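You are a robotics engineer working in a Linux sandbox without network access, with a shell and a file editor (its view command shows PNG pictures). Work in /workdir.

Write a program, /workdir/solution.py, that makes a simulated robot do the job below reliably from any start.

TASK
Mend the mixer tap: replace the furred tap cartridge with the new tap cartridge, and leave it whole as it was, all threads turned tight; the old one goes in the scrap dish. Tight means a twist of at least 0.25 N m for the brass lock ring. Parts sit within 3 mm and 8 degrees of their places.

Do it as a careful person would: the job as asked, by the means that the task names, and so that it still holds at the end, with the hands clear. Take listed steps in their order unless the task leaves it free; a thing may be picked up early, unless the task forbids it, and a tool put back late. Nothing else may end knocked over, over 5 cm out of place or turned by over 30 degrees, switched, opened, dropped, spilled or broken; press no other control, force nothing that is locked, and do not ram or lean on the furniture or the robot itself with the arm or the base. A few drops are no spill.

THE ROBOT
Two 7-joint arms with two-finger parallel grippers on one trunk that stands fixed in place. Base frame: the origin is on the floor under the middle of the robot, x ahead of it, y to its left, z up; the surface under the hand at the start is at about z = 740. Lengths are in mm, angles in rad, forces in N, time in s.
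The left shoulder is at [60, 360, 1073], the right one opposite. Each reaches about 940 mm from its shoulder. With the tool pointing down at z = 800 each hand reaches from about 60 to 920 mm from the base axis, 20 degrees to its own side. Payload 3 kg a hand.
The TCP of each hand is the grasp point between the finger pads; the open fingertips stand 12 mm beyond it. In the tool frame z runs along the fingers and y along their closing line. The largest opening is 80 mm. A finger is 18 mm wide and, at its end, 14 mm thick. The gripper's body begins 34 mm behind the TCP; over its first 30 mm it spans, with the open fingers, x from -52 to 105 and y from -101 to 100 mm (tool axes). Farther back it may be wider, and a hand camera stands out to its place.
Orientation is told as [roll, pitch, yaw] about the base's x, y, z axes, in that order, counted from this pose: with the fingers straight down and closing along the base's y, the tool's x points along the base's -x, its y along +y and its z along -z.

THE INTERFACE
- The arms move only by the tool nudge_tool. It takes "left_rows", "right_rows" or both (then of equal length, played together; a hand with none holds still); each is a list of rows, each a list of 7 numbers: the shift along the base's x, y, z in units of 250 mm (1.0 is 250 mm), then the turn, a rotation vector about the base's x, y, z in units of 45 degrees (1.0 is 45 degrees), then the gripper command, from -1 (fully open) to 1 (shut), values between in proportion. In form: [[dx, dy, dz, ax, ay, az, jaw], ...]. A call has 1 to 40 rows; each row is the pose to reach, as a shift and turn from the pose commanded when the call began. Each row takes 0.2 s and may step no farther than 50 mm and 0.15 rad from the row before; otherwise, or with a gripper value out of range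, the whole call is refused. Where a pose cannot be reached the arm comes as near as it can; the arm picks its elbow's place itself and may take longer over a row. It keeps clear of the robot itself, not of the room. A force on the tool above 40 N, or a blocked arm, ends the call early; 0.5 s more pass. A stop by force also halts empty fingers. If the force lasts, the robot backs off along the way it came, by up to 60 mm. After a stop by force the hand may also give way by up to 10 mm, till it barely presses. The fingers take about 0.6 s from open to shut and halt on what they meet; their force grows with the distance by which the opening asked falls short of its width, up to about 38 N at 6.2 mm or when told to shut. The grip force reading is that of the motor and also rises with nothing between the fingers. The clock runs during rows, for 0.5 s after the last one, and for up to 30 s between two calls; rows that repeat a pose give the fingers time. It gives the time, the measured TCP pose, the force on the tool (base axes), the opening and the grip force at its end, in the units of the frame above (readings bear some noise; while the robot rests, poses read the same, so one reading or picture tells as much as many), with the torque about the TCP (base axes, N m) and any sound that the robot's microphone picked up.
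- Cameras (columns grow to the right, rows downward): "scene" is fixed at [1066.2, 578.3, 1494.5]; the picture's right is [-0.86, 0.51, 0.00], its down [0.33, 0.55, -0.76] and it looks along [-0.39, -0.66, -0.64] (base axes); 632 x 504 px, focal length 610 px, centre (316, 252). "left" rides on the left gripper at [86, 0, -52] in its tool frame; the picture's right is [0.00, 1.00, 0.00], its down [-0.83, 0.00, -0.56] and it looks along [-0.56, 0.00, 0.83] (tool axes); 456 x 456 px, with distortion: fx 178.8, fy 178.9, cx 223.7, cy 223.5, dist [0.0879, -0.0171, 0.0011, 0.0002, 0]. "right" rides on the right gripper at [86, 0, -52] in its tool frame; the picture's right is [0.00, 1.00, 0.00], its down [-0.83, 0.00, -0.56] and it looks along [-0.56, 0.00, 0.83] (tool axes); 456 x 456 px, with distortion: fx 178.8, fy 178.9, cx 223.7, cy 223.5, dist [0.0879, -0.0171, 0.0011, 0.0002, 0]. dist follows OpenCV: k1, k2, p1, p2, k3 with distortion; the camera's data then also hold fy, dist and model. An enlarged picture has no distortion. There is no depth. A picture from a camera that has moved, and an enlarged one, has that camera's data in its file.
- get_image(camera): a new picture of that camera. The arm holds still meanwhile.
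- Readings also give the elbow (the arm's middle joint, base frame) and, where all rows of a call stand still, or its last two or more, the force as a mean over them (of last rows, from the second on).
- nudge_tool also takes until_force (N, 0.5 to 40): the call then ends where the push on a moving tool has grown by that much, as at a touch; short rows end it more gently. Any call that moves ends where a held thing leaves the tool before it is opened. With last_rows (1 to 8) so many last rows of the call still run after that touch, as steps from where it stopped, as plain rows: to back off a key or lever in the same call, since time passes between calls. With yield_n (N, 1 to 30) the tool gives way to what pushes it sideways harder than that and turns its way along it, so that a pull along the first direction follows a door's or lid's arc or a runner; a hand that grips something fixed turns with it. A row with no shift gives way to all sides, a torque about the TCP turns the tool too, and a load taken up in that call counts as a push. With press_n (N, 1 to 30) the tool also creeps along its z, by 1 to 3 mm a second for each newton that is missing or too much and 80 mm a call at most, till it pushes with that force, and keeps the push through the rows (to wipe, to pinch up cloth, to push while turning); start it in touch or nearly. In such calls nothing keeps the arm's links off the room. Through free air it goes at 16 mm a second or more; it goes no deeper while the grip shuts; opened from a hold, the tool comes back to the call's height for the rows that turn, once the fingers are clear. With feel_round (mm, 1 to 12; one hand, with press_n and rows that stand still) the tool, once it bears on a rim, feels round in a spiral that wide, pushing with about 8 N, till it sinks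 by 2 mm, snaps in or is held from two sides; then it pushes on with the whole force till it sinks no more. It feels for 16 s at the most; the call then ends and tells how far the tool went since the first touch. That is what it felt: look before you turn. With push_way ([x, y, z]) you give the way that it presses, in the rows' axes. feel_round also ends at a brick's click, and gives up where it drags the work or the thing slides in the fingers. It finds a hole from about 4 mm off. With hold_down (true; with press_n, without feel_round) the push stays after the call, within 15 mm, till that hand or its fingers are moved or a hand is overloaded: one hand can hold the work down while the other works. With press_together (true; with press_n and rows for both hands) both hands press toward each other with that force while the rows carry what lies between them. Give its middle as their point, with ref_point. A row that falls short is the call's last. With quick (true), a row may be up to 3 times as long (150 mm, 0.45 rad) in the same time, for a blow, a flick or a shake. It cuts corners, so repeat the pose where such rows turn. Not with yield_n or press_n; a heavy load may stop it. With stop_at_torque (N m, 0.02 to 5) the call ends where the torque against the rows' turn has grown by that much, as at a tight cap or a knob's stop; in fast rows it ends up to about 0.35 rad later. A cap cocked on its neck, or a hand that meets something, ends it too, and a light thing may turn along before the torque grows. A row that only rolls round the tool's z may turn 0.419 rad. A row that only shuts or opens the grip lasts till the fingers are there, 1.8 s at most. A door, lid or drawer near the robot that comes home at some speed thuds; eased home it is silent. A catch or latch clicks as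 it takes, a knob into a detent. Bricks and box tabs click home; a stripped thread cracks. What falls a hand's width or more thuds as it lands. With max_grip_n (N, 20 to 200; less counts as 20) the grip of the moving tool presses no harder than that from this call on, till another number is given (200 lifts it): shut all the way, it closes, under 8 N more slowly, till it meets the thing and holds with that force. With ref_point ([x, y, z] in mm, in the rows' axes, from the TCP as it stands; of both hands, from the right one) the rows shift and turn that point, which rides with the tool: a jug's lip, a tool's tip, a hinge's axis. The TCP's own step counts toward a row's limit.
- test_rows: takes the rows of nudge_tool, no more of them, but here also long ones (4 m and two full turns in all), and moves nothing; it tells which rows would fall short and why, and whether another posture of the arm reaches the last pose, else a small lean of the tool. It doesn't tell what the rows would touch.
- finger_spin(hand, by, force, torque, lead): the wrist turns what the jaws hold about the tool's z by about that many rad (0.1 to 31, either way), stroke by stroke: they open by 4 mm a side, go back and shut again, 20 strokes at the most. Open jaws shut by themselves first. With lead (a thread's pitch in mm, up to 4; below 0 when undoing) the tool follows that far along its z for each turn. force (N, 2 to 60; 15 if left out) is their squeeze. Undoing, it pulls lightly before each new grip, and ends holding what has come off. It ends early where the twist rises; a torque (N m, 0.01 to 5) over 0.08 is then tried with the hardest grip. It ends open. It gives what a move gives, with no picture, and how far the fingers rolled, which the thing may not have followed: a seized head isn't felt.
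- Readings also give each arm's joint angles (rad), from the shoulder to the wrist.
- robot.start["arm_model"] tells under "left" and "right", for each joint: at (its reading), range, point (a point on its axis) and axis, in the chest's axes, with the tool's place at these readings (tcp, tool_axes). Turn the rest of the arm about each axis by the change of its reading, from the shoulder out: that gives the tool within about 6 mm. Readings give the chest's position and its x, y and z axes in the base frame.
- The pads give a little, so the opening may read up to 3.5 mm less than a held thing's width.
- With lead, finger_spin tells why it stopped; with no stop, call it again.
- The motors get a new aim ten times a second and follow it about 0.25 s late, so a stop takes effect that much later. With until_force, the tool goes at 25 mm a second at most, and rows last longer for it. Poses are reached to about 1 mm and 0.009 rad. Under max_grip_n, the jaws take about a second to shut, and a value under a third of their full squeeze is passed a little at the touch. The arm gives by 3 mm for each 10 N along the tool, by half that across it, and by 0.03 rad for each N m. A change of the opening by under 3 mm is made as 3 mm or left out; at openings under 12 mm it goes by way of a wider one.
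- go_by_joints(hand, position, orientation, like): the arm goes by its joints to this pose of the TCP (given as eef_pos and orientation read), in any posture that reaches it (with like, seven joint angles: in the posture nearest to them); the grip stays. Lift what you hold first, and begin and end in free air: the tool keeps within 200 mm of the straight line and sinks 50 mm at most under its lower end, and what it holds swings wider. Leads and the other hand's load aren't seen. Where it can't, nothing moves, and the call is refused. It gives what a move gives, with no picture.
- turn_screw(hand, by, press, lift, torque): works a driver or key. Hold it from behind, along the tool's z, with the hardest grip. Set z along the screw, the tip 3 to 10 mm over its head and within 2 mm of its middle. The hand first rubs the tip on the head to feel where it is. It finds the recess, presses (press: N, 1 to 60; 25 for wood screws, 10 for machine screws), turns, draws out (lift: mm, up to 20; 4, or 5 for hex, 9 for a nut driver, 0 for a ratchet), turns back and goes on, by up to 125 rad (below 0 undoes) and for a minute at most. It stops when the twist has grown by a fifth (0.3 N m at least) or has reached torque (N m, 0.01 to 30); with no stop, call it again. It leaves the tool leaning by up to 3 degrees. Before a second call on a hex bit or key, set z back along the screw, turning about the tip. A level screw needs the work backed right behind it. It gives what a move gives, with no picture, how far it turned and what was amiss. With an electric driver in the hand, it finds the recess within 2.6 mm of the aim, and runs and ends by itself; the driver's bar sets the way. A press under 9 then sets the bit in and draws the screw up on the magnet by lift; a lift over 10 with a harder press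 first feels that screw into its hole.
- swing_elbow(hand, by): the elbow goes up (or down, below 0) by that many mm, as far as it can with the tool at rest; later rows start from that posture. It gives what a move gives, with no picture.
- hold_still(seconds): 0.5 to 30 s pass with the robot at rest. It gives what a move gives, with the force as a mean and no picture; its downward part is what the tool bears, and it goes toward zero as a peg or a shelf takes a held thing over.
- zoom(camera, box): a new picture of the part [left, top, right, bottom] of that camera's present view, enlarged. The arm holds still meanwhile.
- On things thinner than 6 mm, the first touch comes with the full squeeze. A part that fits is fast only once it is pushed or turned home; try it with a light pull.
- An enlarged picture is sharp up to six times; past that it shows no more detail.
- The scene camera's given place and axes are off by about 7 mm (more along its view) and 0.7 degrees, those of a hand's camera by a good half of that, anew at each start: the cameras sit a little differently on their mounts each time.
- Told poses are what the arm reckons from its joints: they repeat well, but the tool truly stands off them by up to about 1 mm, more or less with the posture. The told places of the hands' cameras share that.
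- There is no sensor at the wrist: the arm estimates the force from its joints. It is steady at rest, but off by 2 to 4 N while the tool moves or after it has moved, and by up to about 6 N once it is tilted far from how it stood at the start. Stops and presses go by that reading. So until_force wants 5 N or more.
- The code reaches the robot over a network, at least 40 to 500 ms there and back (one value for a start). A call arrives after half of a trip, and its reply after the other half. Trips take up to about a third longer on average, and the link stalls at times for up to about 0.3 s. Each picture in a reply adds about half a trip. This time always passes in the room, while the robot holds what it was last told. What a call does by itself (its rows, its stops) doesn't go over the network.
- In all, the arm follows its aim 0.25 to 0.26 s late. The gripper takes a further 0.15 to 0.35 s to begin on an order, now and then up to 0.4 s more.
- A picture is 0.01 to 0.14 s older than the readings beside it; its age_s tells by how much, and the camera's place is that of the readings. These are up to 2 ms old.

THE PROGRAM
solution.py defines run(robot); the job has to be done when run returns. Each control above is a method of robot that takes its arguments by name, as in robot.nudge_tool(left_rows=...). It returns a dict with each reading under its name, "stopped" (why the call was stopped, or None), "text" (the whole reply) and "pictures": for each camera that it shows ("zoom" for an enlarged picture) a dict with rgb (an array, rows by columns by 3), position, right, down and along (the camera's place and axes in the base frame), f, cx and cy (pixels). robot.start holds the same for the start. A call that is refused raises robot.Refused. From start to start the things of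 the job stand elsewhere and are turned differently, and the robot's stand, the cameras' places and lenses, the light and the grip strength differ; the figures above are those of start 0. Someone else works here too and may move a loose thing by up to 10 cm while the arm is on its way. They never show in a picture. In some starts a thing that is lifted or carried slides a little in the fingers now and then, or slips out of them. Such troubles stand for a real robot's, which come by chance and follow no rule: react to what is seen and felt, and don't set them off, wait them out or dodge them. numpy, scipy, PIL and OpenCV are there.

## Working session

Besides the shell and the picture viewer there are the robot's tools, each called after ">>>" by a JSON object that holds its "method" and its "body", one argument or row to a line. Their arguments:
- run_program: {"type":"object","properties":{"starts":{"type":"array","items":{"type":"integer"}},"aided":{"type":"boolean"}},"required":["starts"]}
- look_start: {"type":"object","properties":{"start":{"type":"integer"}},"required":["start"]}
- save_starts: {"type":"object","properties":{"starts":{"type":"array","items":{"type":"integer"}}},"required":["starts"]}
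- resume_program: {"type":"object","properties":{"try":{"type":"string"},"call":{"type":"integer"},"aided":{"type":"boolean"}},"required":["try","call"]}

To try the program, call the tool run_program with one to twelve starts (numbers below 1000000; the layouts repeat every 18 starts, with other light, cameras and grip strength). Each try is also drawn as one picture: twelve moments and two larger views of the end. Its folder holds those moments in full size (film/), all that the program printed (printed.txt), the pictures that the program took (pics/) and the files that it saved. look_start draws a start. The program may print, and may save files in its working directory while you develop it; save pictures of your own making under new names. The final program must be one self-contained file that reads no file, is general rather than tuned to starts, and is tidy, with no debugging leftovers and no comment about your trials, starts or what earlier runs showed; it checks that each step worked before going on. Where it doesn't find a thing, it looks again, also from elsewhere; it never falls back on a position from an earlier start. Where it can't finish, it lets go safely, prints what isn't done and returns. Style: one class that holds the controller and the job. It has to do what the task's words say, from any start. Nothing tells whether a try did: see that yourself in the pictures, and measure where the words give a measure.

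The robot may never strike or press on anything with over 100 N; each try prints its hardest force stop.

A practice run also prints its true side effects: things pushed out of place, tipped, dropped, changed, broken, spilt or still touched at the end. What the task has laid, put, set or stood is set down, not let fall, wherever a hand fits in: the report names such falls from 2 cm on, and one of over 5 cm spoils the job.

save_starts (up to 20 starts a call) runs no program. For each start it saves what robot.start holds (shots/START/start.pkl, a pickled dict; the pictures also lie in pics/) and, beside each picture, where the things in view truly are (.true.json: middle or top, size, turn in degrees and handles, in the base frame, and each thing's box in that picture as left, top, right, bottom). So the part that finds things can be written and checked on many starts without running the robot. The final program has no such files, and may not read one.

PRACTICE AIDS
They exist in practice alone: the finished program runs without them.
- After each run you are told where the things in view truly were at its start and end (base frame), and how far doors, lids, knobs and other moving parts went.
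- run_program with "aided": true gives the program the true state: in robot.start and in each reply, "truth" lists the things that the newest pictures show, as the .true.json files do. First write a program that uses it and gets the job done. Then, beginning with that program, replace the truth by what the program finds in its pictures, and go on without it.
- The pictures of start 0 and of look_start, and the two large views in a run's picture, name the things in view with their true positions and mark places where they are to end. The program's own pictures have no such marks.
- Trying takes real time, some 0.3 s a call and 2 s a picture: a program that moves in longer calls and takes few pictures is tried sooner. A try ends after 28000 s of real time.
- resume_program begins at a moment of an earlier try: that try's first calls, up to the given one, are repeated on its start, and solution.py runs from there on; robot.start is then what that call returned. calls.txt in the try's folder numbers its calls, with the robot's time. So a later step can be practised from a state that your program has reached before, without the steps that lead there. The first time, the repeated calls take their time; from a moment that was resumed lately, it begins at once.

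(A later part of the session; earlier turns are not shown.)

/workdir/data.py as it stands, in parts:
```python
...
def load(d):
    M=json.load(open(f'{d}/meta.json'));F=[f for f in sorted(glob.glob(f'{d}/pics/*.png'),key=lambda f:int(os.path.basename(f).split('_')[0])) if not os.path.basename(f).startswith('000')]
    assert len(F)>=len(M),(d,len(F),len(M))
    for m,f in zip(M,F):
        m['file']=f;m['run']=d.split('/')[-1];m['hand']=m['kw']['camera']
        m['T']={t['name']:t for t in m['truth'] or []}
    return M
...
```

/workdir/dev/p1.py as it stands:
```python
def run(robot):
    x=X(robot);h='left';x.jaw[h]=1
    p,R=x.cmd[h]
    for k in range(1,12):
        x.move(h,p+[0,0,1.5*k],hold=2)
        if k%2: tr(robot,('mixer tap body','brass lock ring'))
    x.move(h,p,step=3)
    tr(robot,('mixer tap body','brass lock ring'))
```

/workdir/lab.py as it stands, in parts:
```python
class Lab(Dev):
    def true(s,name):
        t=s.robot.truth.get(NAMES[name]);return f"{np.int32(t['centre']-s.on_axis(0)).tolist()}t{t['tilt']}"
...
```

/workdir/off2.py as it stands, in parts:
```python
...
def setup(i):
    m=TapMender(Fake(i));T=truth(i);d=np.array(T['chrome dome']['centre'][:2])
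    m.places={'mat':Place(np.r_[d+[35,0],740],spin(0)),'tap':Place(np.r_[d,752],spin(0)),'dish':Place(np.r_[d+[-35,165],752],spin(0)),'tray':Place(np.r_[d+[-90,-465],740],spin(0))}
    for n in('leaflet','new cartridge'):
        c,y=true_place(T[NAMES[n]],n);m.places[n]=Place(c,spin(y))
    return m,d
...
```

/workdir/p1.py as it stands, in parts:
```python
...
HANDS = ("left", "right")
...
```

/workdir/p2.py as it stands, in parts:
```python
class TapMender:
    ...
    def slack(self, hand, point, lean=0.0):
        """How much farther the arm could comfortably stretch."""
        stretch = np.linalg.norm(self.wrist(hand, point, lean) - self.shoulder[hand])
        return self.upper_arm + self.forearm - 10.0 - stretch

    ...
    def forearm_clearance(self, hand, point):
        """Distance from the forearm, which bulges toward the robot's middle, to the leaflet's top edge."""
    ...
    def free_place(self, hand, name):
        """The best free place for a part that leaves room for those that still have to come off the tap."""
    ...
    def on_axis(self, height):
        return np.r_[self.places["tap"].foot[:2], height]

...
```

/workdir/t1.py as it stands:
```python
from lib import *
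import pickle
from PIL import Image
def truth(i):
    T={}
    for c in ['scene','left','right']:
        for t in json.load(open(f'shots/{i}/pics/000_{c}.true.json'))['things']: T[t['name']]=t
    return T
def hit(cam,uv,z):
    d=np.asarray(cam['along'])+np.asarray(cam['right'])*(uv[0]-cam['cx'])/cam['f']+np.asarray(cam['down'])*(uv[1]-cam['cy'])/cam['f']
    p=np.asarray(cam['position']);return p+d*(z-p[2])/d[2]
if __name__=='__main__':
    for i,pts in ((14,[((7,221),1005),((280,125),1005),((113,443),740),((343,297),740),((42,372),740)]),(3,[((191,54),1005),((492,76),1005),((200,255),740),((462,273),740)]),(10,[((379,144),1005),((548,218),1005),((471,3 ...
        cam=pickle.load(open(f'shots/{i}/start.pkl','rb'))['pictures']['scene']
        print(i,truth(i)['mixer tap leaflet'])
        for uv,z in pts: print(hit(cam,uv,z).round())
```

```bash
cd /workdir && cat dev.py lab.py mk.sh mklab.sh ed.py lv.sh; cat t9.py t10.py t12.py
```

```text
import json, traceback, pickle
NAMES={'lever':'tap lever','dome':'chrome dome','ring':'brass lock ring','old cartridge':'furred tap cartridge','new cartridge':'new tap cartridge','dish':'scrap dish','tap':'mixer tap body','leaflet':'mixer tap leaflet','tray':'ironing tray'}
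class Proxy:
    def __init__(s,r):
        s.r=r;s.start=r.start;s.Refused=r.Refused;s.n=0;s.log=open('log.txt','w');s.truth={};s.fresh={};s.take(r.start);s.meta=[];s.last=r.start;s.drop=None
    def take(s,rep):
        t=rep.get('truth')
        if isinstance(t,dict): t=t['things']
        if t is not None and rep.get('pictures'): s.fresh={x['name']:x for x in t}
        for x in t or []: s.truth[x['name']]=x
        return t
    def __getattr__(s,name):
        def f(**kw):
            if name=='nudge_tool' and s.drop is not None:
                key='left_rows' if 'left_rows' in kw else 'right_rows';rows=kw[key];k=int(s.drop[0]*len(rows))
                rows=[r[:6]+[r[6] if i<k else 1-(s.drop[1]+14)/40] for i,r in enumerate(rows[:k+3])]
                r1=s.r.nudge_tool(**{key:rows});s.n+=1
                if DROPS: print('DROP',s.drop[2],s.n,end=' | ')
                print(s.n,'DROP',s.drop,file=s.log)
                kw={key:[[0,0,0,0,0,0,1]]};rep=dict(s.r.nudge_tool(**kw));rep['stopped']='left the tool';s.drop=None
            else: rep=getattr(s.r,name)(**kw)
            s.n+=1;t=s.take(rep)
            st='/'.join(fr.name for fr in traceback.extract_stack()[:-1] if fr.name not in('run','mend','<module>','nudge','picture','look','persist','<genexpr>') and 'solution' in fr.filename)
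            if name=='finger_spin':
                s.last=rep;print('spin',rep.get('fingers rolled'),rep['stopped'] is not None,end=' | ')
            if name=='nudge_tool':
                s.last=rep
                h='left' if 'left_rows' in kw else 'right';r=np.array(kw[h+'_rows'][-1])
                ex=[t[:170] for t in rep['text'].split('\n') if not t.startswith(('left_','right_','chest','time','right joints','left joints'))]
                print(s.n,rep['time'],st,h[0],len(kw[h+'_rows']),(r[:3]*250).round(1).tolist(),round(r[5]*np.pi/4,2),{k:v for k,v in kw.items() if 'rows' not in k} or '','->',rep[h+'_eef_pos'],rep[h+'_orientation'],'F',rep[h+'_ft_force'],'Tz',rep[h+'_torque'][2],'w',rep[h+'_gripper_width'],'g',rep[h+'_grip_force'],'el',rep[h+'_elbow'][2],ex or '',file=s.log,flush=True)
                for e in ex:
                    if 'leant' in e or 'thud' in e or 'crack' in e or 'left the' in e or 'knock' in e: print('!!',s.n,st,e[:70],end=' | ')
            else:
                print(s.n,st,name,kw,file=s.log,flush=True)
                if name in('zoom','get_image'):
                    s.meta.append(dict(n=s.n,st=st,kw=kw,tag=None,now={k:v for k,v in s.last.items() if k.startswith(('left_','right_'))},truth=t))
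                    if t: print('      ',[(x['name'][:7],x.get('centre',x.get('top')),x.get('yaw'),x.get('tilt')) for x in t if x['name'] in NAMES.values()],file=s.log,flush=True)
            return rep
        return f
def true_place(t,name):
    c=np.array(t['centre'],float);c[2]=t['foot_top_z'][0];y=np.radians(t['yaw']-90)
    c-=spin(y).apply([{'lever':26.5,'tap':27.4,'leaflet':-96.5}.get(name,0),0,0])
    return c,y+(np.pi/2 if name=='tray' else 0)
SEED=0
DROPS={}
class Dev(TapMender):
    def nudge(s,hand,shift=(0,0,0),turn=(0,0,0),**kw):
        name=s.held[hand]
        if not hasattr(s,'rng'): s.rng=np.random.default_rng(int(s.robot.start['pictures']['scene']['rgb'].sum())+SEED);s.left=dict(DROPS)
        if name and name not in s.fitted and 'until_force' not in kw and np.linalg.norm(shift)>45 and s.left.get(name,0)>0 and s.rng.random()<(0.45 if 'old' in name else 0.25):
            s.left[name]-=1;s.robot.drop=(s.rng.random()*0.7,PARTS[name].width,name)
        return super().nudge(hand,shift,turn,**kw)
    def note(s,kind,hand,name,score,res,view):
        r=s.robot;t=r.fresh.get(NAMES.get(name)) or r.truth.get(NAMES.get(name));old='' if NAMES.get(name) in r.fresh else ' (old truth)'
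        m=r.meta[-1];m['tag']=kind+' '+name;m['fix']=s.mount_error[hand].tolist();m['score']=float(score);m['fitted']=list(s.fitted)
        line=f'{r.n} NOTE {kind} {name} {score:.2f} ';bad=False
        if kind=='height':
            res,tu=res;best=max(res);line+=f'lift {best[1]} turned {np.degrees(tu):.1f} '+' '.join(f'{f[0]*100:.0f}' for f in res)
            if t: line+=f" true {t['foot_top_z'][0]-PARTS[name].seat} {t['yaw']}{old}"
            bad=best[1]>1.6 or abs(tu)>0.05
        elif kind=='hand':
            line+=f'slide {res[0]:.1f} tilt {np.degrees(res[1]):.1f}'
            if t: line+=f" true {s.tcp(hand)[2]-(t['centre'][2]-t['size'][2]/2+PARTS[name].hold):.1f} tilt {t['tilt']}{old}"
            bad=abs(res[0])>2 or abs(res[1])>0.06
        else:
            m['place']=[res.foot.tolist(),res.turn.as_rotvec().tolist()]
            line+=f'{res.foot.round(1)} yaw {np.degrees(yaw_of(res.turn)):.1f} up {res.turn.apply(UP)[2]:.1f}'
            if t:
                c,y=true_place(t,name);e=(res.foot-c)[:2];ey=np.degrees(wrap(yaw_of(res.turn)-y,2*np.pi if name=='lever' else np.pi/2 if name=='dish' else np.pi)) if name not in('dome','ring') else 0
                line+=f' err {e.round(1)} {ey:.1f}{old}';bad=(abs(e).max()>(2.2 if kind in('top','calibrate') else 10) or abs(ey)>6) and (kind!='recognise' or score>LOOKS[name].score) and not t['tilt']>20
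            if kind=='calibrate': line+=f' fix {view[:3].round(1)}'
        print(line,file=r.log,flush=True)
        if bad: print(line[:150],end=' | ')
def run(robot):
    r=Proxy(robot);m=Dev(r)
    try: m.mend()
    except Exception as e:
        print('FAIL',repr(e),r.n);traceback.print_exc(file=r.log);r.log.flush();r.get_image(camera='scene')
    json.dump(r.meta,open('meta.json','w'))
    print('time',m.now['time'],'calls',r.n)


class Lab(Dev):
    def true(s,name):
        t=s.robot.truth.get(NAMES[name]);return f"{np.int32(t['centre']-s.on_axis(0)).tolist()}t{t['tilt']}"
    def note(s,*a):
        import io,contextlib
        with contextlib.redirect_stdout(io.StringIO()): super().note(*a)
    def persist(s,step,*names):
        s.mish=[]
        for attempt in range(4):
            try:
                if attempt: s.regroup()
                step(*names);return True
            except (RuntimeError,s.robot.Refused) as e:
                s.mish.append(str(e).replace('the ','').replace(names[0] if names else '','').strip()[:24]+str(s.robot.n));print(s.robot.n,'MISHAP',e,file=s.robot.log)
        return False
    def drop(s,name,rng):
        s.take_off(name);hand,_=s.fetch(name);a=s.tcp(hand);b=s.on_axis(CARRY_Z)
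        s.travel(hand,np.r_[a[:2],CARRY_Z],s.yaw(hand));a=s.tcp(hand)
        if rng.random()<0.5: s.travel(hand,b,0.0);a,b=b,a
        s.robot.drop=(rng.random()*0.85,PARTS[name].width,name)
        try: s.go(hand,b,0.0)
        except RuntimeError: pass
        s.robot.drop=None
    def recover(s,name):
        s.take_off(name);s.park(s.fetch(name)[0])
    def shots(s,name):
        for hand in HANDS:
            s.take_turn(hand)
            for point,_,_ in s.surveys[hand]:
                s.travel(hand,point,0.0);s.look(hand);s.robot.meta[-1]['tag']='post '+name
                t=s.robot.fresh.get(NAMES[name])
                if t:
                    s.look(hand,np.array(t['centre']),1.2*LOOKS[name].radius+25);m=s.robot.meta[-1];m['tag']='true '+name;m['fix']=s.mount_error[hand].tolist()
    def mend(s):
        rng=np.random.default_rng(int(s.robot.start['pictures']['scene']['rgb'].sum())+SEED)
        s.persist(s.get_bearings)
        for name in ('lever','dome','ring'): s.persist(s.take_off,name)
        s.persist(s.scrap,'old cartridge')
        alive=list(PARTS);out=[]
        for i in range(NDROP):
            if not alive: break
            name=alive[rng.choice(len(alive),p=(w:=np.array([0.4 if 'cart' in a else 1 for a in alive]))/w.sum())]
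            if not s.persist(s.drop,name,rng): out.append(f'{name} nodrop {s.mish}');alive.remove(name);continue
            n=s.robot.n;s.regroup();hand=min(HANDS,key=s.is_withdrawn);s.travel(hand,s.surveys[hand][0][0],0.0);s.look(hand);tr=s.true(name)
            print(n,'LAB',name,tr,file=s.robot.log)
            ok=s.persist(s.recover,name);out.append(f"{n} {name[:5]} {tr} {'ok' if ok else 'FAIL'} {' '.join(s.mish)}")
            if not ok:
                alive.remove(name);s.persist(s.finish);s.persist(s.shots,name)
                if name in s.fitted: s.fitted.remove(name)
        print('\n'+' | '.join(out))
NDROP=7
Dev=Lab
#!/bin/bash
cat p1.py p2.py dev.py > solution.py && python3 -m py_compile solution.py && python3 -m pyflakes solution.py 2>/dev/null; true
#!/bin/bash
cat p1.py p2.py dev.py lab.py > solution.py && python3 -m py_compile solution.py && python3 -m pyflakes solution.py 2>/dev/null; true
class F:
    def __init__(s,p): s.p=p;s.s=open(p).read()
    def sub(s,a,b,new):
        i=s.s.index(a);j=s.s.index(b,i) if b else len(s.s);s.s=s.s[:i]+new+s.s[j:];return s
    def rep(s,a,b):
        assert a in s.s,a
        s.s=s.s.replace(a,b);return s
    def save(s): open(s.p,'w').write(s.s)
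#!/bin/bash
# lv.sh run from to
grep -v '^      ' runs/$1/log.txt | awk -v a=$2 -v b=$3 '$1>=a && $1<=b' | grep -v -E 'zoom|get_image' | sed -E -e 's/^([0-9]+) [0-9.]+ ([a-z_]+\/)*([a-z_]+\/[a-z_]+) /\1 \3 /' -e 's/stopped in row ([0-9]+) \([a-z]+ hand\): /STOP\1 /' -e "s/the force on the tool changed by as much.*/touch/" -e 's/, /,/g' | cut -c1-${4:-230}
from dv import *
import sys
ims=[]
for a in sys.argv[1:]:
    run,ns=a.split(':')
    ms={m['n']:m for m in load('runs/'+run)}
    for n in ns.split(','):
        m=ms[int(n)];p=pic(m)
        if 'place' in m:
            v=view_of(p,np.array(m['fix']));name=m['tag'].split(' ',1)[1];pl=Place(np.array(m['place'][0]),Rotation.from_rotvec(m['place'][1]))
            model=[(SHAPES[name],0)]
            if m['tag'].startswith('top'): model=[(SHAPES["seat"], 0.0)] + [(SHAPES[k], PARTS[k].seat - MAT_Z) for k in m['fitted']]
            im=draw(v,model,pl,k=1.4)
        else: im=p['rgb'].copy()
        cv2.putText(im,f"{m['run']} {m['n']} {m['tag']} {m.get('score',0):.2f}",(5,20),0,0.6,(255,255,0),2);ims.append(im)
sheet(ims,'tmp/a.png',cols=min(len(ims),4),size=450)
from dv import *
import sys
ims=[]
for d in sorted(glob.glob(sys.argv[1])):
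    ms=[m for m in load(d) if m['tag'] and m['tag'].startswith('true')]
    groups=[]
    for m in ms:
        if groups and groups[-1][-1]['tag']==m['tag'] and m['n']-groups[-1][-1]['n']<20: groups[-1].append(m)
        else: groups.append([m])
    for g in groups:
        m=g[min(int(sys.argv[2]),len(g)-1)];im=pic(m)['rgb'];cv2.putText(im,f"{m['run'][-3:]} {m['n']} {m['tag'][5:]}",(5,35),0,1.1,(255,255,0),2);ims.append(im)
sheet(ims,'tmp/a.png',cols=7,size=240)
from dv import *
import sys,p1
keep={}
ob=p1.blobs
def spy(mask): keep['m']=mask.copy();return ob(mask)
p1.blobs=spy
ims=[]
for a in sys.argv[1:]:
    run,n=a.split(':');ms=load('runs/'+run)
    refs=[m for m in ms if 'survey' in m['st']]
    posts=[m for m in ms if m['n']>=int(n) and m['kw']['box']==[0,0,456,456] and 'survey' not in m['st']]
    got=set()
    for m in posts:
        v=view_of(pic(m))
        for i,r in enumerate(refs):
            b=view_of(pic(r))
            if np.linalg.norm(b.eye-v.eye)<8 and i not in got:
                got.add(i);f=p1.changes(b,v,[]);im=v.rgb.copy();im[keep['m']]=im[keep['m']]//2+np.uint8([127,0,127])
                cv2.putText(im,f"{run[-3:]} {m['n']} p{i}",(5,20),0,0.7,(255,255,0),2);ims.append(im[:320,40:416])
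ims=[cv2.resize(i,(423,360)) for i in ims]
while len(ims)%4: ims.append(ims[0]*0)
cv2.imwrite('tmp/a.png',np.vstack([np.hstack(ims[i:i+4]) for i in range(0,len(ims),4)])[...,::-1])
```

```bash
cd /workdir && ls runs | tr '\n' ' ' | cut -c1-3000; echo; grep -l "left the tool" runs/*/log.txt | head -50; echo; grep -h -B0 "left the tool" runs/0{0,1}*/log.txt runs/02[0-7]*/log.txt runs/028_start216/log.txt | cut -c1-260
```

```text
002_start3 003_start14 004_start14 005_start14 006_start14 008_start14 009_start14 010_start14 011_start14 012_start14 013_start14 014_start10 014_start16 014_start6 014_start8 015_start0 015_start12 016_start0 017_start18 017_start30 018_start101 018_start102 018_start103 018_start104 018_start105 018_start109 018_start110 018_start115 019_start0 019_start12 020_start0 021_start0 021_start1 021_start12 021_start8 022_start1 022_start16 023_start16 024_start200 024_start201 024_start202 024_start203 024_start204 024_start205 024_start207 024_start208 024_start209 024_start211 025_start204 026_start204 027_start204 028_start216 028_start224 028_start228 028_start230 028_start231 028_start233 029_start234 029_start235 029_start236 029_start237 029_start238 029_start239 

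runs/021_start0/log.txt
runs/024_start200/log.txt
runs/024_start209/log.txt
runs/028_start216/log.txt
runs/029_start234/log.txt
runs/029_start238/log.txt

168 298.9 screw_ring_on/fetch/rise l 3 [0.0, 0.0, 40.0] 0.0  -> [779.6, 508.1, 792.1] [0.0, 0.0, 1.574] F [-0.1, 1.6, -0.7] Tz -0.01 w 15.5 g 0.1 el 1190.0 ['stopped in row 3 (left hand): the held thing left the tool; the commanded pose is now the measured one
--
148 265.4 fit/put_on/over_tap/over_block/travel/go/move r 5 [-6.2, 196.8, 0.0] -0.54  -> [625.1, -44.3, 964.8] [-0.007, 0.002, 0.222] F [0.1, -1.8, 0.3] Tz 0.06 w 0.0 g 26.7 el 1330.9 ['heard: thud', 'stopped in row 3 (right hand): the held thing left the tool
--
164 294.0 fit/put_on/fetch/hand_over/travel/go/move r 20 [-93.4, 58.9, 100.0] 2.73  -> [570.3, -132.0, 1125.8] [-0.002, -0.003, 0.08] F [-0.4, -0.8, 1.4] Tz -0.07 w 0.0 g 27.5 el 1389.0 ['heard: thud', 'stopped in row 10 (right hand): the held thing left the t
--
148 295.8 fit/put_on/over_tap/over_block/travel/go/move r 9 [-13.6, 191.5, 0.0] 1.25  -> [676.8, 27.8, 965.5] [0.0, -0.003, -0.405] F [-1.7, -1.2, -0.4] Tz 0.01 w 0.0 g 20.4 el 1269.1 ['heard: thud', 'stopped in row 7 (right hand): the held thing left the tool
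--
192 344.9 fit/put_on/over_tap/over_block/travel/go/move l 5 [-0.4, 0.1, 170.8] -0.0  -> [876.6, 491.2, 801.6] [0.017, -0.201, 0.068] F [1.4, 0.3, -2.0] Tz 0.04 w 0.0 g 26.3 el 1105.0 ['stopped in row 1 (left hand): the held thing left the tool; the commanded pgrep: runs/00*/log.txt: No such file or directory
```

```bash
cd /workdir && cat data.py dv.py off2.py | head -150
```

```text
import json,glob,os,numpy as np,cv2
def load(d):
    M=json.load(open(f'{d}/meta.json'));F=[f for f in sorted(glob.glob(f'{d}/pics/*.png'),key=lambda f:int(os.path.basename(f).split('_')[0])) if not os.path.basename(f).startswith('000')]
    assert len(F)>=len(M),(d,len(F),len(M))
    for m,f in zip(M,F):
        m['file']=f;m['run']=d.split('/')[-1];m['hand']=m['kw']['camera']
        m['T']={t['name']:t for t in m['truth'] or []}
    return M
def pic(m):
    c=json.load(open(m['file'][:-3]+'json'));c={k:(np.array(v) if isinstance(v,list) else v) for k,v in c.items()}
    c['rgb']=cv2.imread(m['file'])[...,::-1].copy();return c
def every(pat='runs/01[78]_start*'):
    return [m for d in sorted(glob.glob(pat)) for m in load(d)]
def sheet(ims,out,cols=6,size=300):
    ims=[cv2.resize(i,(size,size),interpolation=cv2.INTER_AREA) for i in ims]
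    while len(ims)%cols: ims.append(np.zeros_like(ims[0]))
    cv2.imwrite(out,np.vstack([np.hstack(ims[i:i+cols]) for i in range(0,len(ims),cols)])[...,::-1])
from p1 import *
from data import *
import pickle,time
def draw(view,model,place,im=None,k=1,col=(255,0,255)):
    if im is None: im=cv2.resize(view.rgb,None,fx=k,fy=k,interpolation=cv2.INTER_CUBIC)
    p,w=visible_edges(model,view.eye,place,7*np.linalg.norm(place.foot-view.eye)/view.f/k)
    for u,v in np.clip(pixels(view,place.foot+p),-50,5000): cv2.circle(im,(int(round((u+.5)*k-.5)),int(round((v+.5)*k-.5))),1,col,-1)
    return im
def undist(c):
    c={k:(np.array(v) if isinstance(v,list) else v) for k,v in c.items()}
    if c.get('dist') is not None:
        K=np.array([[c['f'],0,c['cx']],[0,c.get('fy',c['f']),c['cy']],[0,0,1]]);K2=np.array([[c['f'],0,c['cx']],[0,c['f'],c['cy']],[0,0,1]])
        c['rgb']=cv2.undistort(c['rgb'],K,np.array(c['dist'],float),None,K2)
    return c
def sview(i,cam): return view_of(undist(pickle.load(open(f'shots/{i}/start.pkl','rb'))['pictures'][cam]))
"offline planner harness"
import pickle,sys,time
exec(open('p1.py').read()+open('p2.py').read()+open('dev.py').read())
from t1 import truth
class Fake:
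    def __init__(s,i): s.start=pickle.load(open(f'shots/{i}/start.pkl','rb'))
def setup(i):
    m=TapMender(Fake(i));T=truth(i);d=np.array(T['chrome dome']['centre'][:2])
    m.places={'mat':Place(np.r_[d+[35,0],740],spin(0)),'tap':Place(np.r_[d,752],spin(0)),'dish':Place(np.r_[d+[-35,165],752],spin(0)),'tray':Place(np.r_[d+[-90,-465],740],spin(0))}
    for n in('leaflet','new cartridge'):
        c,y=true_place(T[NAMES[n]],n);m.places[n]=Place(c,spin(y))
    return m,d
if __name__=='__main__':
  for i in range(18):
    m,d=setup(i);t=time.time();main='left' if m.slack('left',m.on_axis(932.))>=0 else 'right';out=[]
    for n in('lever','dome','ring'):
        m.fitted.remove(n)
        try: p=m.places[n]=m.free_place(main,n);out.append((n,(p.foot-np.r_[d,0]).round().astype(int).tolist(),round(yaw_of(p.turn),1),round(m.forearm_clearance(main,p.foot+UP*13.5)),round(m.grip_yaw(main,n,p),1)))
        except RuntimeError as e: out.append(str(e))
    p=m.places['new cartridge']
    try: y=m.grip_yaw('right','new cartridge',p);out.append(('cart',round(y,2),round(wrap(y-yaw_of(p.turn),np.pi),2)))
    except RuntimeError as e: out.append(str(e))
    print(i,main[0],str(out).replace('np.float64',''),round(time.time()-t,1))
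```

```bash
cd /workdir && cat > off3.py <<'EOF'
from off2 import *
for i in range(18):
    m,d=setup(i);row=[f"{i:2d} tap {d.round().astype(int)} cart {(m.places['new cartridge'].foot[:2]-d).round().astype(int)} leaf {(m.places['leaflet'].foot[:2]-d).round().astype(int)}"]
    for h in HANDS:
        m,d=setup(i);o=f"{h[0]} sl {m.slack(h,m.on_axis(932.)):.0f}"
        for n in('lever','dome','ring'):
            m.fitted.remove(n)
            try: p=m.places[n]=m.free_place(h,n);o+=' '+str((p.foot[:2]-d).round().astype(int).tolist()).replace(' ','')
            except RuntimeError as e: o+=' --'
        row.append(o)
    print(' | '.join(row),flush=True)
EOF
python3 off3.py
```

```text
 0 tap [774  40] cart [ -84 -148] leaf [-130   21] | l sl 12 [-18,408] [-90,432] [42,456] | r sl -24 -- [-6,-288] [-90,-300]
 1 tap [774  40] cart [ -86 -144] leaf [-139   32] | l sl 12 [-6,420] [-78,432] [6,276] | r sl -24 -- [-6,-276] [-90,-300]
 2 tap [624  40] cart [   5 -196] leaf [-138  -19] | l sl 145 [90,120] [90,192] [-6,276] | r sl 102 [90,-120] [138,-192] [-54,-132]
 3 tap [724 -60] cart [  -2 -203] leaf [-126    3] | l sl 8 [30,276] [-30,324] [90,300] | r sl 65 [66,-144] [54,-276] [-54,-300]
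 4 tap [724  40] cart [ -49 -204] leaf [-134    0] | l sl 57 [90,192] [-6,276] [78,312] | r sl 19 [30,-156] [6,-276] [78,-288]
 5 tap [674  90] cart [ -56 -132] leaf [-132    5] | l sl 123 [90,120] [90,192] [-6,276] | r sl 33 [78,-144] [6,-192] [-6,-276]
 6 tap [774  40] cart [ -26 -204] leaf [-130   25] | l sl 12 [-6,384] [-78,408] [6,444] | r sl -24 -- [30,-300] [-78,-300]
 7 tap [724  90] cart [ -76 -187] leaf [-137  -12] | l sl 77 [90,168] [-6,276] [78,108] | r sl -8 [90,-276] [-6,-276] [54,-192]
 8 tap [624 -60] cart [  84 -117] leaf [-126  -41] | l sl 91 [90,120] [90,192] [-6,276] | r sl 155 [-30,-144] [138,-180] [30,-192]
 9 tap [724  40] cart [  25 -111] leaf [-127   -4] | l sl 57 [90,192] [-6,276] [78,312] | r sl 19 [78,-300] [30,-192] [-6,-300]
10 tap [724 -60] cart [  -9 -158] leaf [-134   18] | l sl 9 [18,276] [90,312] [-42,348] | r sl 65 [90,-276] [-6,-288] [-90,-300]
11 tap [674  90] cart [  14 -191] leaf [-122   -4] | l sl 123 [90,120] [90,192] [-6,276] | r sl 33 [90,-276] [66,-132] [150,-288]
12 tap [774 -60] cart [ -91 -222] leaf [-124   35] | l sl -34 [-6,384] [-78,408] [54,432] | r sl 20 [6,-168] [6,-300] [-6,-108]
13 tap [674 -10] cart [ -99 -122] leaf [-138   24] | l sl 77 [90,120] [90,192] [-6,276] | r sl 87 [42,-144] [-30,-180] [-6,-276]
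14 tap [724 -60] cart [ -71 -109] leaf [-136  -30] | l sl 9 [18,276] [90,288] [-42,312] | r sl 65 [54,-144] [-6,-192] [-6,-276]
15 tap [624 -10] cart [-100 -195] leaf [-134    0] | l sl 119 [90,120] [90,192] [-6,276] | r sl 130 [-18,-144] [102,-96] [114,-168]
16 tap [674  90] cart [ -66 -284] leaf [-136  -43] | l sl 123 [90,120] [90,192] [-6,276] | r sl 33 [-6,-144] [114,-192] [66,-276]
17 tap [774  40] cart [  13 -179] leaf [-139  -12] | l sl 12 [-6,312] [-78,348] [54,360] | r sl -24 -- [-42,-300] [54,-300]
```

View /workdir/start0/pics/000_scene.png

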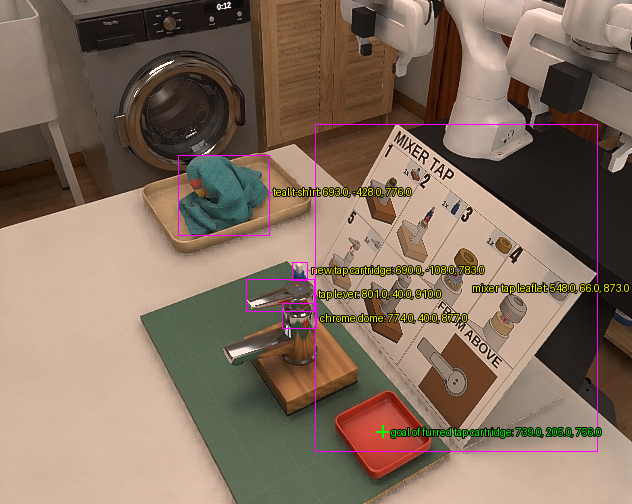

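```bash
cd /workdir && cat > off4.py <<'EOF'
from off2 import *
for i in (2,5,4,3,0,12):
    m,d=setup(i);print(i,d, 'rows x=-80..160, cols y=-300..300 step 50; best forearm clearance (lean ignored), * = needs lean')
    for x in range(-80,161,48):
        row=[]
        for y in range(-300,301,50):
            p=np.r_[d+[x,y],766.]
            c,h=max((m.forearm_clearance(h,p)+3*min(m.slack(h,p),0),h) for h in HANDS)
            row.append(f"{min(m.forearm_clearance(h,p),999):4.0f}{h[0]}{'*' if m.slack(h,p)<0 else ' '}")
        print(f'{x:4d}',''.join(row))
EOF
python3 off4.py; grep -h "leant\|leaflet" runs/029*/printed.txt | head -5 | cut -c1-600
```

```text
2 [624.  40.] rows x=-80..160, cols y=-300..300 step 50; best forearm clearance (lean ignored), * = needs lean
 -80   86r   78r   71r   65r   60r   55r   55l   59l   62l   66l   71l   77l   86l 
 -32  120r  112r  105r   99r   92r   86r   87l   92l   96l  100l  105l  111l  119l 
  16  147r  139r  132r  125r  117r  108r  110l  117l  123l  128l  133l  139l  146l 
  64  167r  158r  150r  141r  131r  119r  123l  132l  140l  147l  153l  158l  165l 
 112  175r  165r  155r  143r  129r  108r  118l  133l  145l  154l  161l  167l  174l 
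 160  167r  154r  140r  121r   91r   38r*  69l* 107l  127l  142l  152l  159l  166l 
5 [674.  90.] rows x=-80..160, cols y=-300..300 step 50; best forearm clearance (lean ignored), * = needs lean
 -80   84r   63r   56r   51r   45r   47l   50l   54l   58l   62l   67l   73l   79l 
 -32  112r   94r   85r   79r   71r   73l   78l   83l   88l   93l   98l  103l  108l 
  16  134r  116r  105r   97r   86r   90l   98l  104l  110l  116l  121l  125l  129l 
  64  147r  128r  113r   99r   82r   90l  103l  114l  121l  128l  133l  138l  141l 
 112  146r  123r  100r   70r   27r*  51l*  83l  102l  114l  123l  130l  135l  137l 
 160  118r   78r*  58r*  41r*  33r*  32l*  32l*  34l*  64l*  85l   97l  103l  105l 
4 [724.  40.] rows x=-80..160, cols y=-300..300 step 50; best forearm clearance (lean ignored), * = needs lean
 -80   67r   56r   51r   46r   41r   36r   39l   44l   49l   54l   59l   65l   71l 
 -32   92r   81r   75r   69r   63r   55r   60l   67l   73l   79l   85l   90l   96l 
  16  108r   96r   89r   81r   70r   56r   65l   77l   86l   94l  100l  106l  111l 
  64  110r   96r   85r   71r   48r   16r*  33l*  63l   80l   91l  100l  107l  112l 
 112   86r   60r   26r*  23r*  24r*  22r*  24l*  23l*  25l*  47l*  67l   79l   85l 
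 160   62r*  41r*  29r*  29r*  28r*  26r*  27l*  29l*  28l*  30l*  31l*  31l*  34l*
3 [724. -60.] rows x=-80..160, cols y=-300..300 step 50; best forearm clearance (lean ignored), * = needs lean
 -80   67r   61r   55r   50r   44r   40r   35r   30r   33l   38l   42l   47l   59l 
 -32   92r   87r   81r   75r   70r   64r   57r   50r   55l   61l   67l   73l   85l 
  16  107r  103r   98r   91r   85r   77r   66r   52r   61l   73l   81l   89l  102l 
  64  109r  104r   99r   91r   81r   67r   46r   15r*  29l*  60l   76l   89l  106l 
 112   83r   78r   70r   54r*  23r*  23r*  22r*  20r*  21l*  24l*  23l*  51l*  84l 
 160   32r*  31r*  31r*  28r*  28r*  28r*  26r*  26r*  26l*  27l*  31l*  45l*  65l*
0 [774.  40.] rows x=-80..160, cols y=-300..300 step 50; best forearm clearance (lean ignored), * = needs lean
 -80   80r   55r   46r   40r   33r   26r   29l   33l   36l   40l   44l   48l   51l 
 -32   96r   74r   64r   55r   46r   34r   39l   47l   54l   59l   64l   68l   71l 
  16  103r   81r   65r   51r   31r    7r*  15l*  41l   53l   62l   69l   74l   77l 
  64   90r   59r*  24r*  15r*  17r*  13r*  12l*  13l*  15l*  26l*  46l   55l   59l 
 112   81r*  55r*  32r*  21r*  22r*  18r*  17l*  18l*  20l*  20l*  20l*  21l*  23l*
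 160   84r*  61r*  40r*  28r*  25r*  23r*  23l*  22l*  23l*  25l*  26l*  25l*  25l*
12 [774. -60.] rows x=-80..160, cols y=-300..300 step 50; best forearm clearance (lean ignored), * = needs lean
 -80   66r   51r   46r   40r   35r   30r   25r   20r   23l   28l   33l   38l   44l 
 -32   83r   71r   66r   60r   54r   48r   40r   29r   36l   45l   52l   58l   64l 
  16   88r   77r   72r   65r   56r   45r   26r    6r*  14l*  39l   52l   62l   70l 
  64   71r   58r   50r   36r*  16r*  13r*  12r*  15r*  13l*  12l*  16l*  26l*  48l 
 112   42r*  24r*  21r*  20r*  20r*  18r*  17r*  20r*  18l*  17l*  20l*  20l*  28l*
 160   44r*  27r*  26r*  26r*  24r*  22r*  24r*  23r*  24l*  23l*  23l*  25l*  36l*
```

```bash
cd /workdir && ls runs/029_start235 | head; tail -c 1200 runs/029_start235/printed.txt; echo; for r in runs/029*; do echo $r; grep -c leant $r/log.txt; grep '^      ' $r/log.txt | grep -o "('mixer t', \[[^]]*\], [-0-9.]*, [-0-9.]*)" | awk -F'[][,]' '$5>860' | sed -n '1p;$p'; done
```

```text
calls.txt
film
film.png
log.txt
meta.json
pics
printed.txt
solution.py

161 ring [-48, 247, 760]t90 FAIL there is no room for han193 there is no room for han237 there is no room for han249 there is no room for han277 | 305 new c [-55, -93, 783]t0 ok  | 349 lever [-53, 133, 780]t159 FAIL there is no room for han358 there is no room for han363 there is no room for han368 there is no room for han373 | 402 dome [79, 579, 753]t0 ok fingers met something at425 | 537 dome [-4, 385, 753]t0 ok  | 574 dome [-1, 274, 753]t0 FAIL does not stay in its pla679 there is no room for han706 does not stay in its pla808 does not stay in its pla905 | 935 new c [67, -96, 765]t90 FAIL there is no room for han943 there is no room for han947 there is no room for han951 there is no room for han955
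time 1581.0 calls 971

runs/029_start234
0
('mixer t', [548.0, 66.0, 873.0], 87.0, 0)
('mixer t', [548.0, 66.0, 873.0], 87.0, 0)
runs/029_start235
0
('mixer t', [539.0, 77.0, 873.0], 87.0, 0)
('mixer t', [539.0, 77.0, 873.0], 87.0, 0)
runs/029_start236
0
('mixer t', [390.0, 24.0, 873.0], 88.0, 0)
('mixer t', [390.0, 24.0, 873.0], 88.0, 0)
runs/029_start237
0
('mixer t', [502.0, -57.0, 873.0], 90.0, 0)
('mixer t', [502.0, -57.0, 873.0], 90.0, 0)
runs/029_start238
0
('mixer t', [494.0, 40.0, 873.0], 90.0, 0)
('mixer t', [494.0, 40.0, 873.0], 90.0, 0)
runs/029_start239
0
('mixer t', [446.0, 98.0, 873.0], 88.0, 0)
('mixer t', [446.0, 98.0, 873.0], 88.0, 0)
```

```bash
cd /workdir && python3 t10.py 'runs/029*' 1; python3 - <<'EOF'
import json
T=json.load(open('shots/0/pics/000_scene.true.json')) if __import__('os').path.exists('shots/0/pics/000_scene.true.json') else None
import glob
if T is None: T=json.load(open(glob.glob('shots/0/**/*scene*.true.json',recursive=True)[0]))
T=T['things'] if isinstance(T,dict) else T
for t in T: print({k:v for k,v in t.items() if k in('name','centre','size','yaw','foot_top_z')})
EOF
```

```text
{'name': 'new tap cartridge', 'centre': [690.0, -108.0, 783.0], 'size': [29.0, 25.0, 62.0], 'yaw': 7.0, 'foot_top_z': [752.0, 814.0]}
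{'name': 'chrome dome', 'centre': [774.0, 40.0, 877.0], 'size': [47.0, 47.0, 27.0], 'yaw': 90.0, 'foot_top_z': [863.0, 890.0]}
{'name': 'tap lever', 'centre': [801.0, 40.0, 910.0], 'size': [43.0, 96.0, 32.0], 'yaw': 90.0, 'foot_top_z': [894.0, 926.0]}
{'name': 'mixer scrap', 'size': [94.0, 94.0], 'yaw': 90.0}
{'name': 'mixer tap leaflet', 'centre': [548.0, 66.0, 873.0], 'size': [420.0, 193.0, 265.0], 'yaw': 87.0, 'foot_top_z': [740.0, 1005.0]}
{'name': 'teal t-shirt', 'centre': [693.0, -428.0, 776.0]}
```

View /workdir/tmp/a.png

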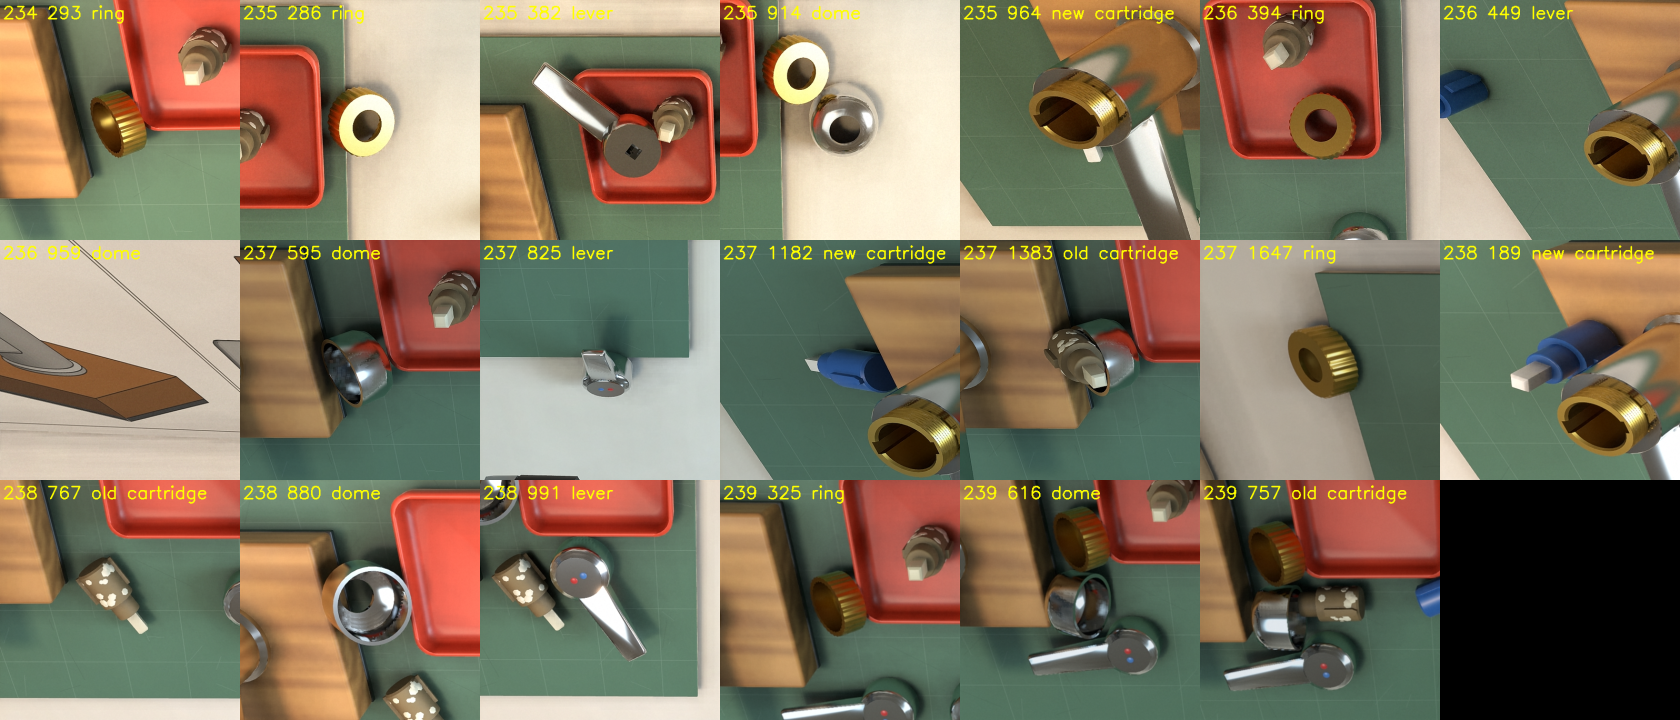

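```bash
cd /workdir && grep -h " LAB " runs/029*/log.txt | cut -d' ' -f3- | sort | awk '{printf "%s | ", $0} END{print ""}'; cat t11.py
```

```text
dome [-1, 274, 753]t0 | dome [-203, -620, 24]t90 | dome [-25, 93, 785]t138 | dome [-4, 385, 753]t0 | dome [-90, 332, 753]t0 | dome [11, 97, 775]t137 | dome [135, 310, 753]t0 | dome [45, 87, 776]t107 | dome [79, 579, 753]t0 | lever [-53, 133, 780]t159 | lever [166, 159, 773]t22 | lever [43, -322, 756]t0 | lever [50, 180, 764]t176 | lever [69, 161, 768]t0 | new cartridge [-27, -149, 767]t90 | new cartridge [-55, -93, 783]t0 | new cartridge [-62, -228, 765]t90 | new cartridge [-9, -52, 818]t0 | new cartridge [2, -115, 764]t106 | new cartridge [4, -183, 783]t0 | new cartridge [67, -96, 765]t90 | old cartridge [0, 94, 808]t37 | old cartridge [38, 119, 767]t90 | old cartridge [46, 119, 783]t0 | old cartridge [69, 110, 765]t90 | ring [-48, 247, 760]t90 | ring [-54, -237, 757]t29 | ring [-57, 257, 748]t0 | ring [-7, 177, 773]t28 | ring [-716, 220, 20]t90 | ring [0, -1, 960]t0 | ring [1, 99, 772]t138 | ring [10, 103, 773]t135 | 
# scores of part recognitions: true hits vs false, by attitude class
from dv import *
import sys,collections
N={'lever':'tap lever','dome':'chrome dome','ring':'brass lock ring','old cartridge':'furred tap cartridge','new cartridge':'new tap cartridge'}
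R=collections.defaultdict(list)
for m in every(sys.argv[1]):
    if m['tag'] and m['tag'].startswith('recognise') and m['tag'][10:] in N:
        name=m['tag'][10:];pl=Place(np.array(m['place'][0]),Rotation.from_rotvec(m['place'][1]));t=m['T'].get(N[name])
        up=pl.turn.apply(UP)[2];cls='up' if up>.7 else 'over' if up<-.7 else 'side'
        c=pl.foot+pl.turn.apply([26.5*(name=='lever'),0,PARTS[name].height/2])
        d=np.linalg.norm((c-t['centre'])[:2]) if t else 999
        kind='false' if d>30 else 'hit' if d<8 and abs(t['tilt']-np.degrees(np.arccos(np.clip(up,-1,1))))<10 else 'near'
        R[(name,cls,kind)].append(m['score'])
for k in sorted(R): v=np.array(R[k]);print(k,len(v),np.percentile(v,[0,10,50,90,100]).round(2))
```

```bash
cd /workdir && python3 - <<'EOF'
import json,glob,numpy as np
for d in ['024_start200','024_start204','024_start209','028_start216','029_start235','029_start237']:
    M=json.load(open(f'runs/{d}/meta.json'))
    for h in('left','right'):
        j=[m['now'][h+'_joint angles'] for m in M];k=max(len(j)//22,1)
        print(d,h[0],' '.join(f'{x[2]:.1f}' for x in j[::k]))
EOF
```

```text
024_start200 l -0.2 -0.2 -0.2 -0.2 -0.2 -0.2 0.3 0.6 0.2 0.1 0.1 0.7 -0.0 -0.0 -0.1 -0.4 -0.4 -0.5 -0.5 -0.5 -0.6 -0.4 -0.4 -0.4 -0.2 -0.4 -0.4
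024_start200 r 0.2 0.2 0.6 0.2 0.2 0.2 -0.3 -0.3 -0.3 -0.3 -0.3 -0.3 -0.3 -0.3 -0.3 -0.1 -0.2 0.0 0.1 0.1 -0.3 -0.3 -0.3 -0.3 -0.3 -0.3 -0.3
024_start204 l -0.1 -0.1 -0.1 -0.1 -0.1 -0.1 0.2 0.5 0.1 0.1 0.1 0.6 0.0 0.0 0.0 -0.2 -0.2 0.1 0.0 -0.1 0.1 0.1 0.1 0.1
024_start204 r 0.3 0.3 0.6 0.2 0.2 0.2 -0.2 -0.2 -0.2 -0.2 -0.2 -0.2 -0.2 -0.2 -0.2 0.2 0.2 -0.2 -0.2 -0.2 -0.2 -0.2 -0.2 -0.2
024_start209 l -0.2 -0.2 -0.2 -0.2 -0.2 -0.2 0.2 0.5 0.1 0.1 0.1 0.7 -0.1 -0.0 -0.1 -0.3 -0.3 -0.3 -0.4 -0.4 -0.3 -0.1 -0.1 -0.1 0.1 -0.1 -0.1
024_start209 r 0.2 0.2 0.6 0.2 0.2 0.2 -0.3 -0.3 -0.3 -0.3 -0.3 -0.3 -0.3 -0.3 -0.3 0.2 0.0 0.2 -0.2 -0.2 -0.2 -0.2 -0.2 -0.2 -0.2 -0.2 -0.2
028_start216 l -0.2 -0.2 -0.2 -0.2 -0.2 0.5 0.1 0.1 0.1 -0.0 0.0 -0.2 -0.2 -0.2 0.0 0.1 -0.2 0.0 0.1 0.1 0.0 0.1
028_start216 r 0.3 0.2 0.2 0.2 -0.2 -0.2 -0.2 -0.2 -0.2 -0.2 -0.2 -0.2 -0.3 -0.6 -0.6 -0.6 -0.6 -0.6 -0.6 -0.6 -0.6 -0.6
029_start235 l -0.2 -0.2 0.1 0.0 0.0 -0.0 -0.0 -0.1 -0.0 -0.3 -0.1 -0.1 -0.2 -0.1 -0.2 -0.2 -0.2 -0.2 -0.3 0.1 -0.4 -0.5 -0.6 -0.5
029_start235 r 0.2 0.1 -0.2 -0.2 -0.2 -0.2 -0.2 -0.2 -0.2 0.1 -0.1 -0.1 -0.1 -0.1 -0.1 -0.1 -0.1 -0.1 -0.1 -0.1 -0.1 -0.1 0.2 0.2
029_start237 l -0.2 0.1 -0.1 -0.0 0.0 0.1 0.1 0.2 -0.1 0.1 -0.2 -0.2 -0.2 -0.3 -0.3 -0.4 -0.5 -0.1 -0.4 -0.3 -0.4 -0.0 -0.5
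029_start237 r 0.4 -0.1 -0.1 -0.1 -0.1 -0.1 -0.1 -0.1 -0.0 0.1 0.6 0.6 0.3 0.3 0.1 -0.2 -0.2 -0.5 -0.3 -0.1 -0.3 -0.4 0.0
```

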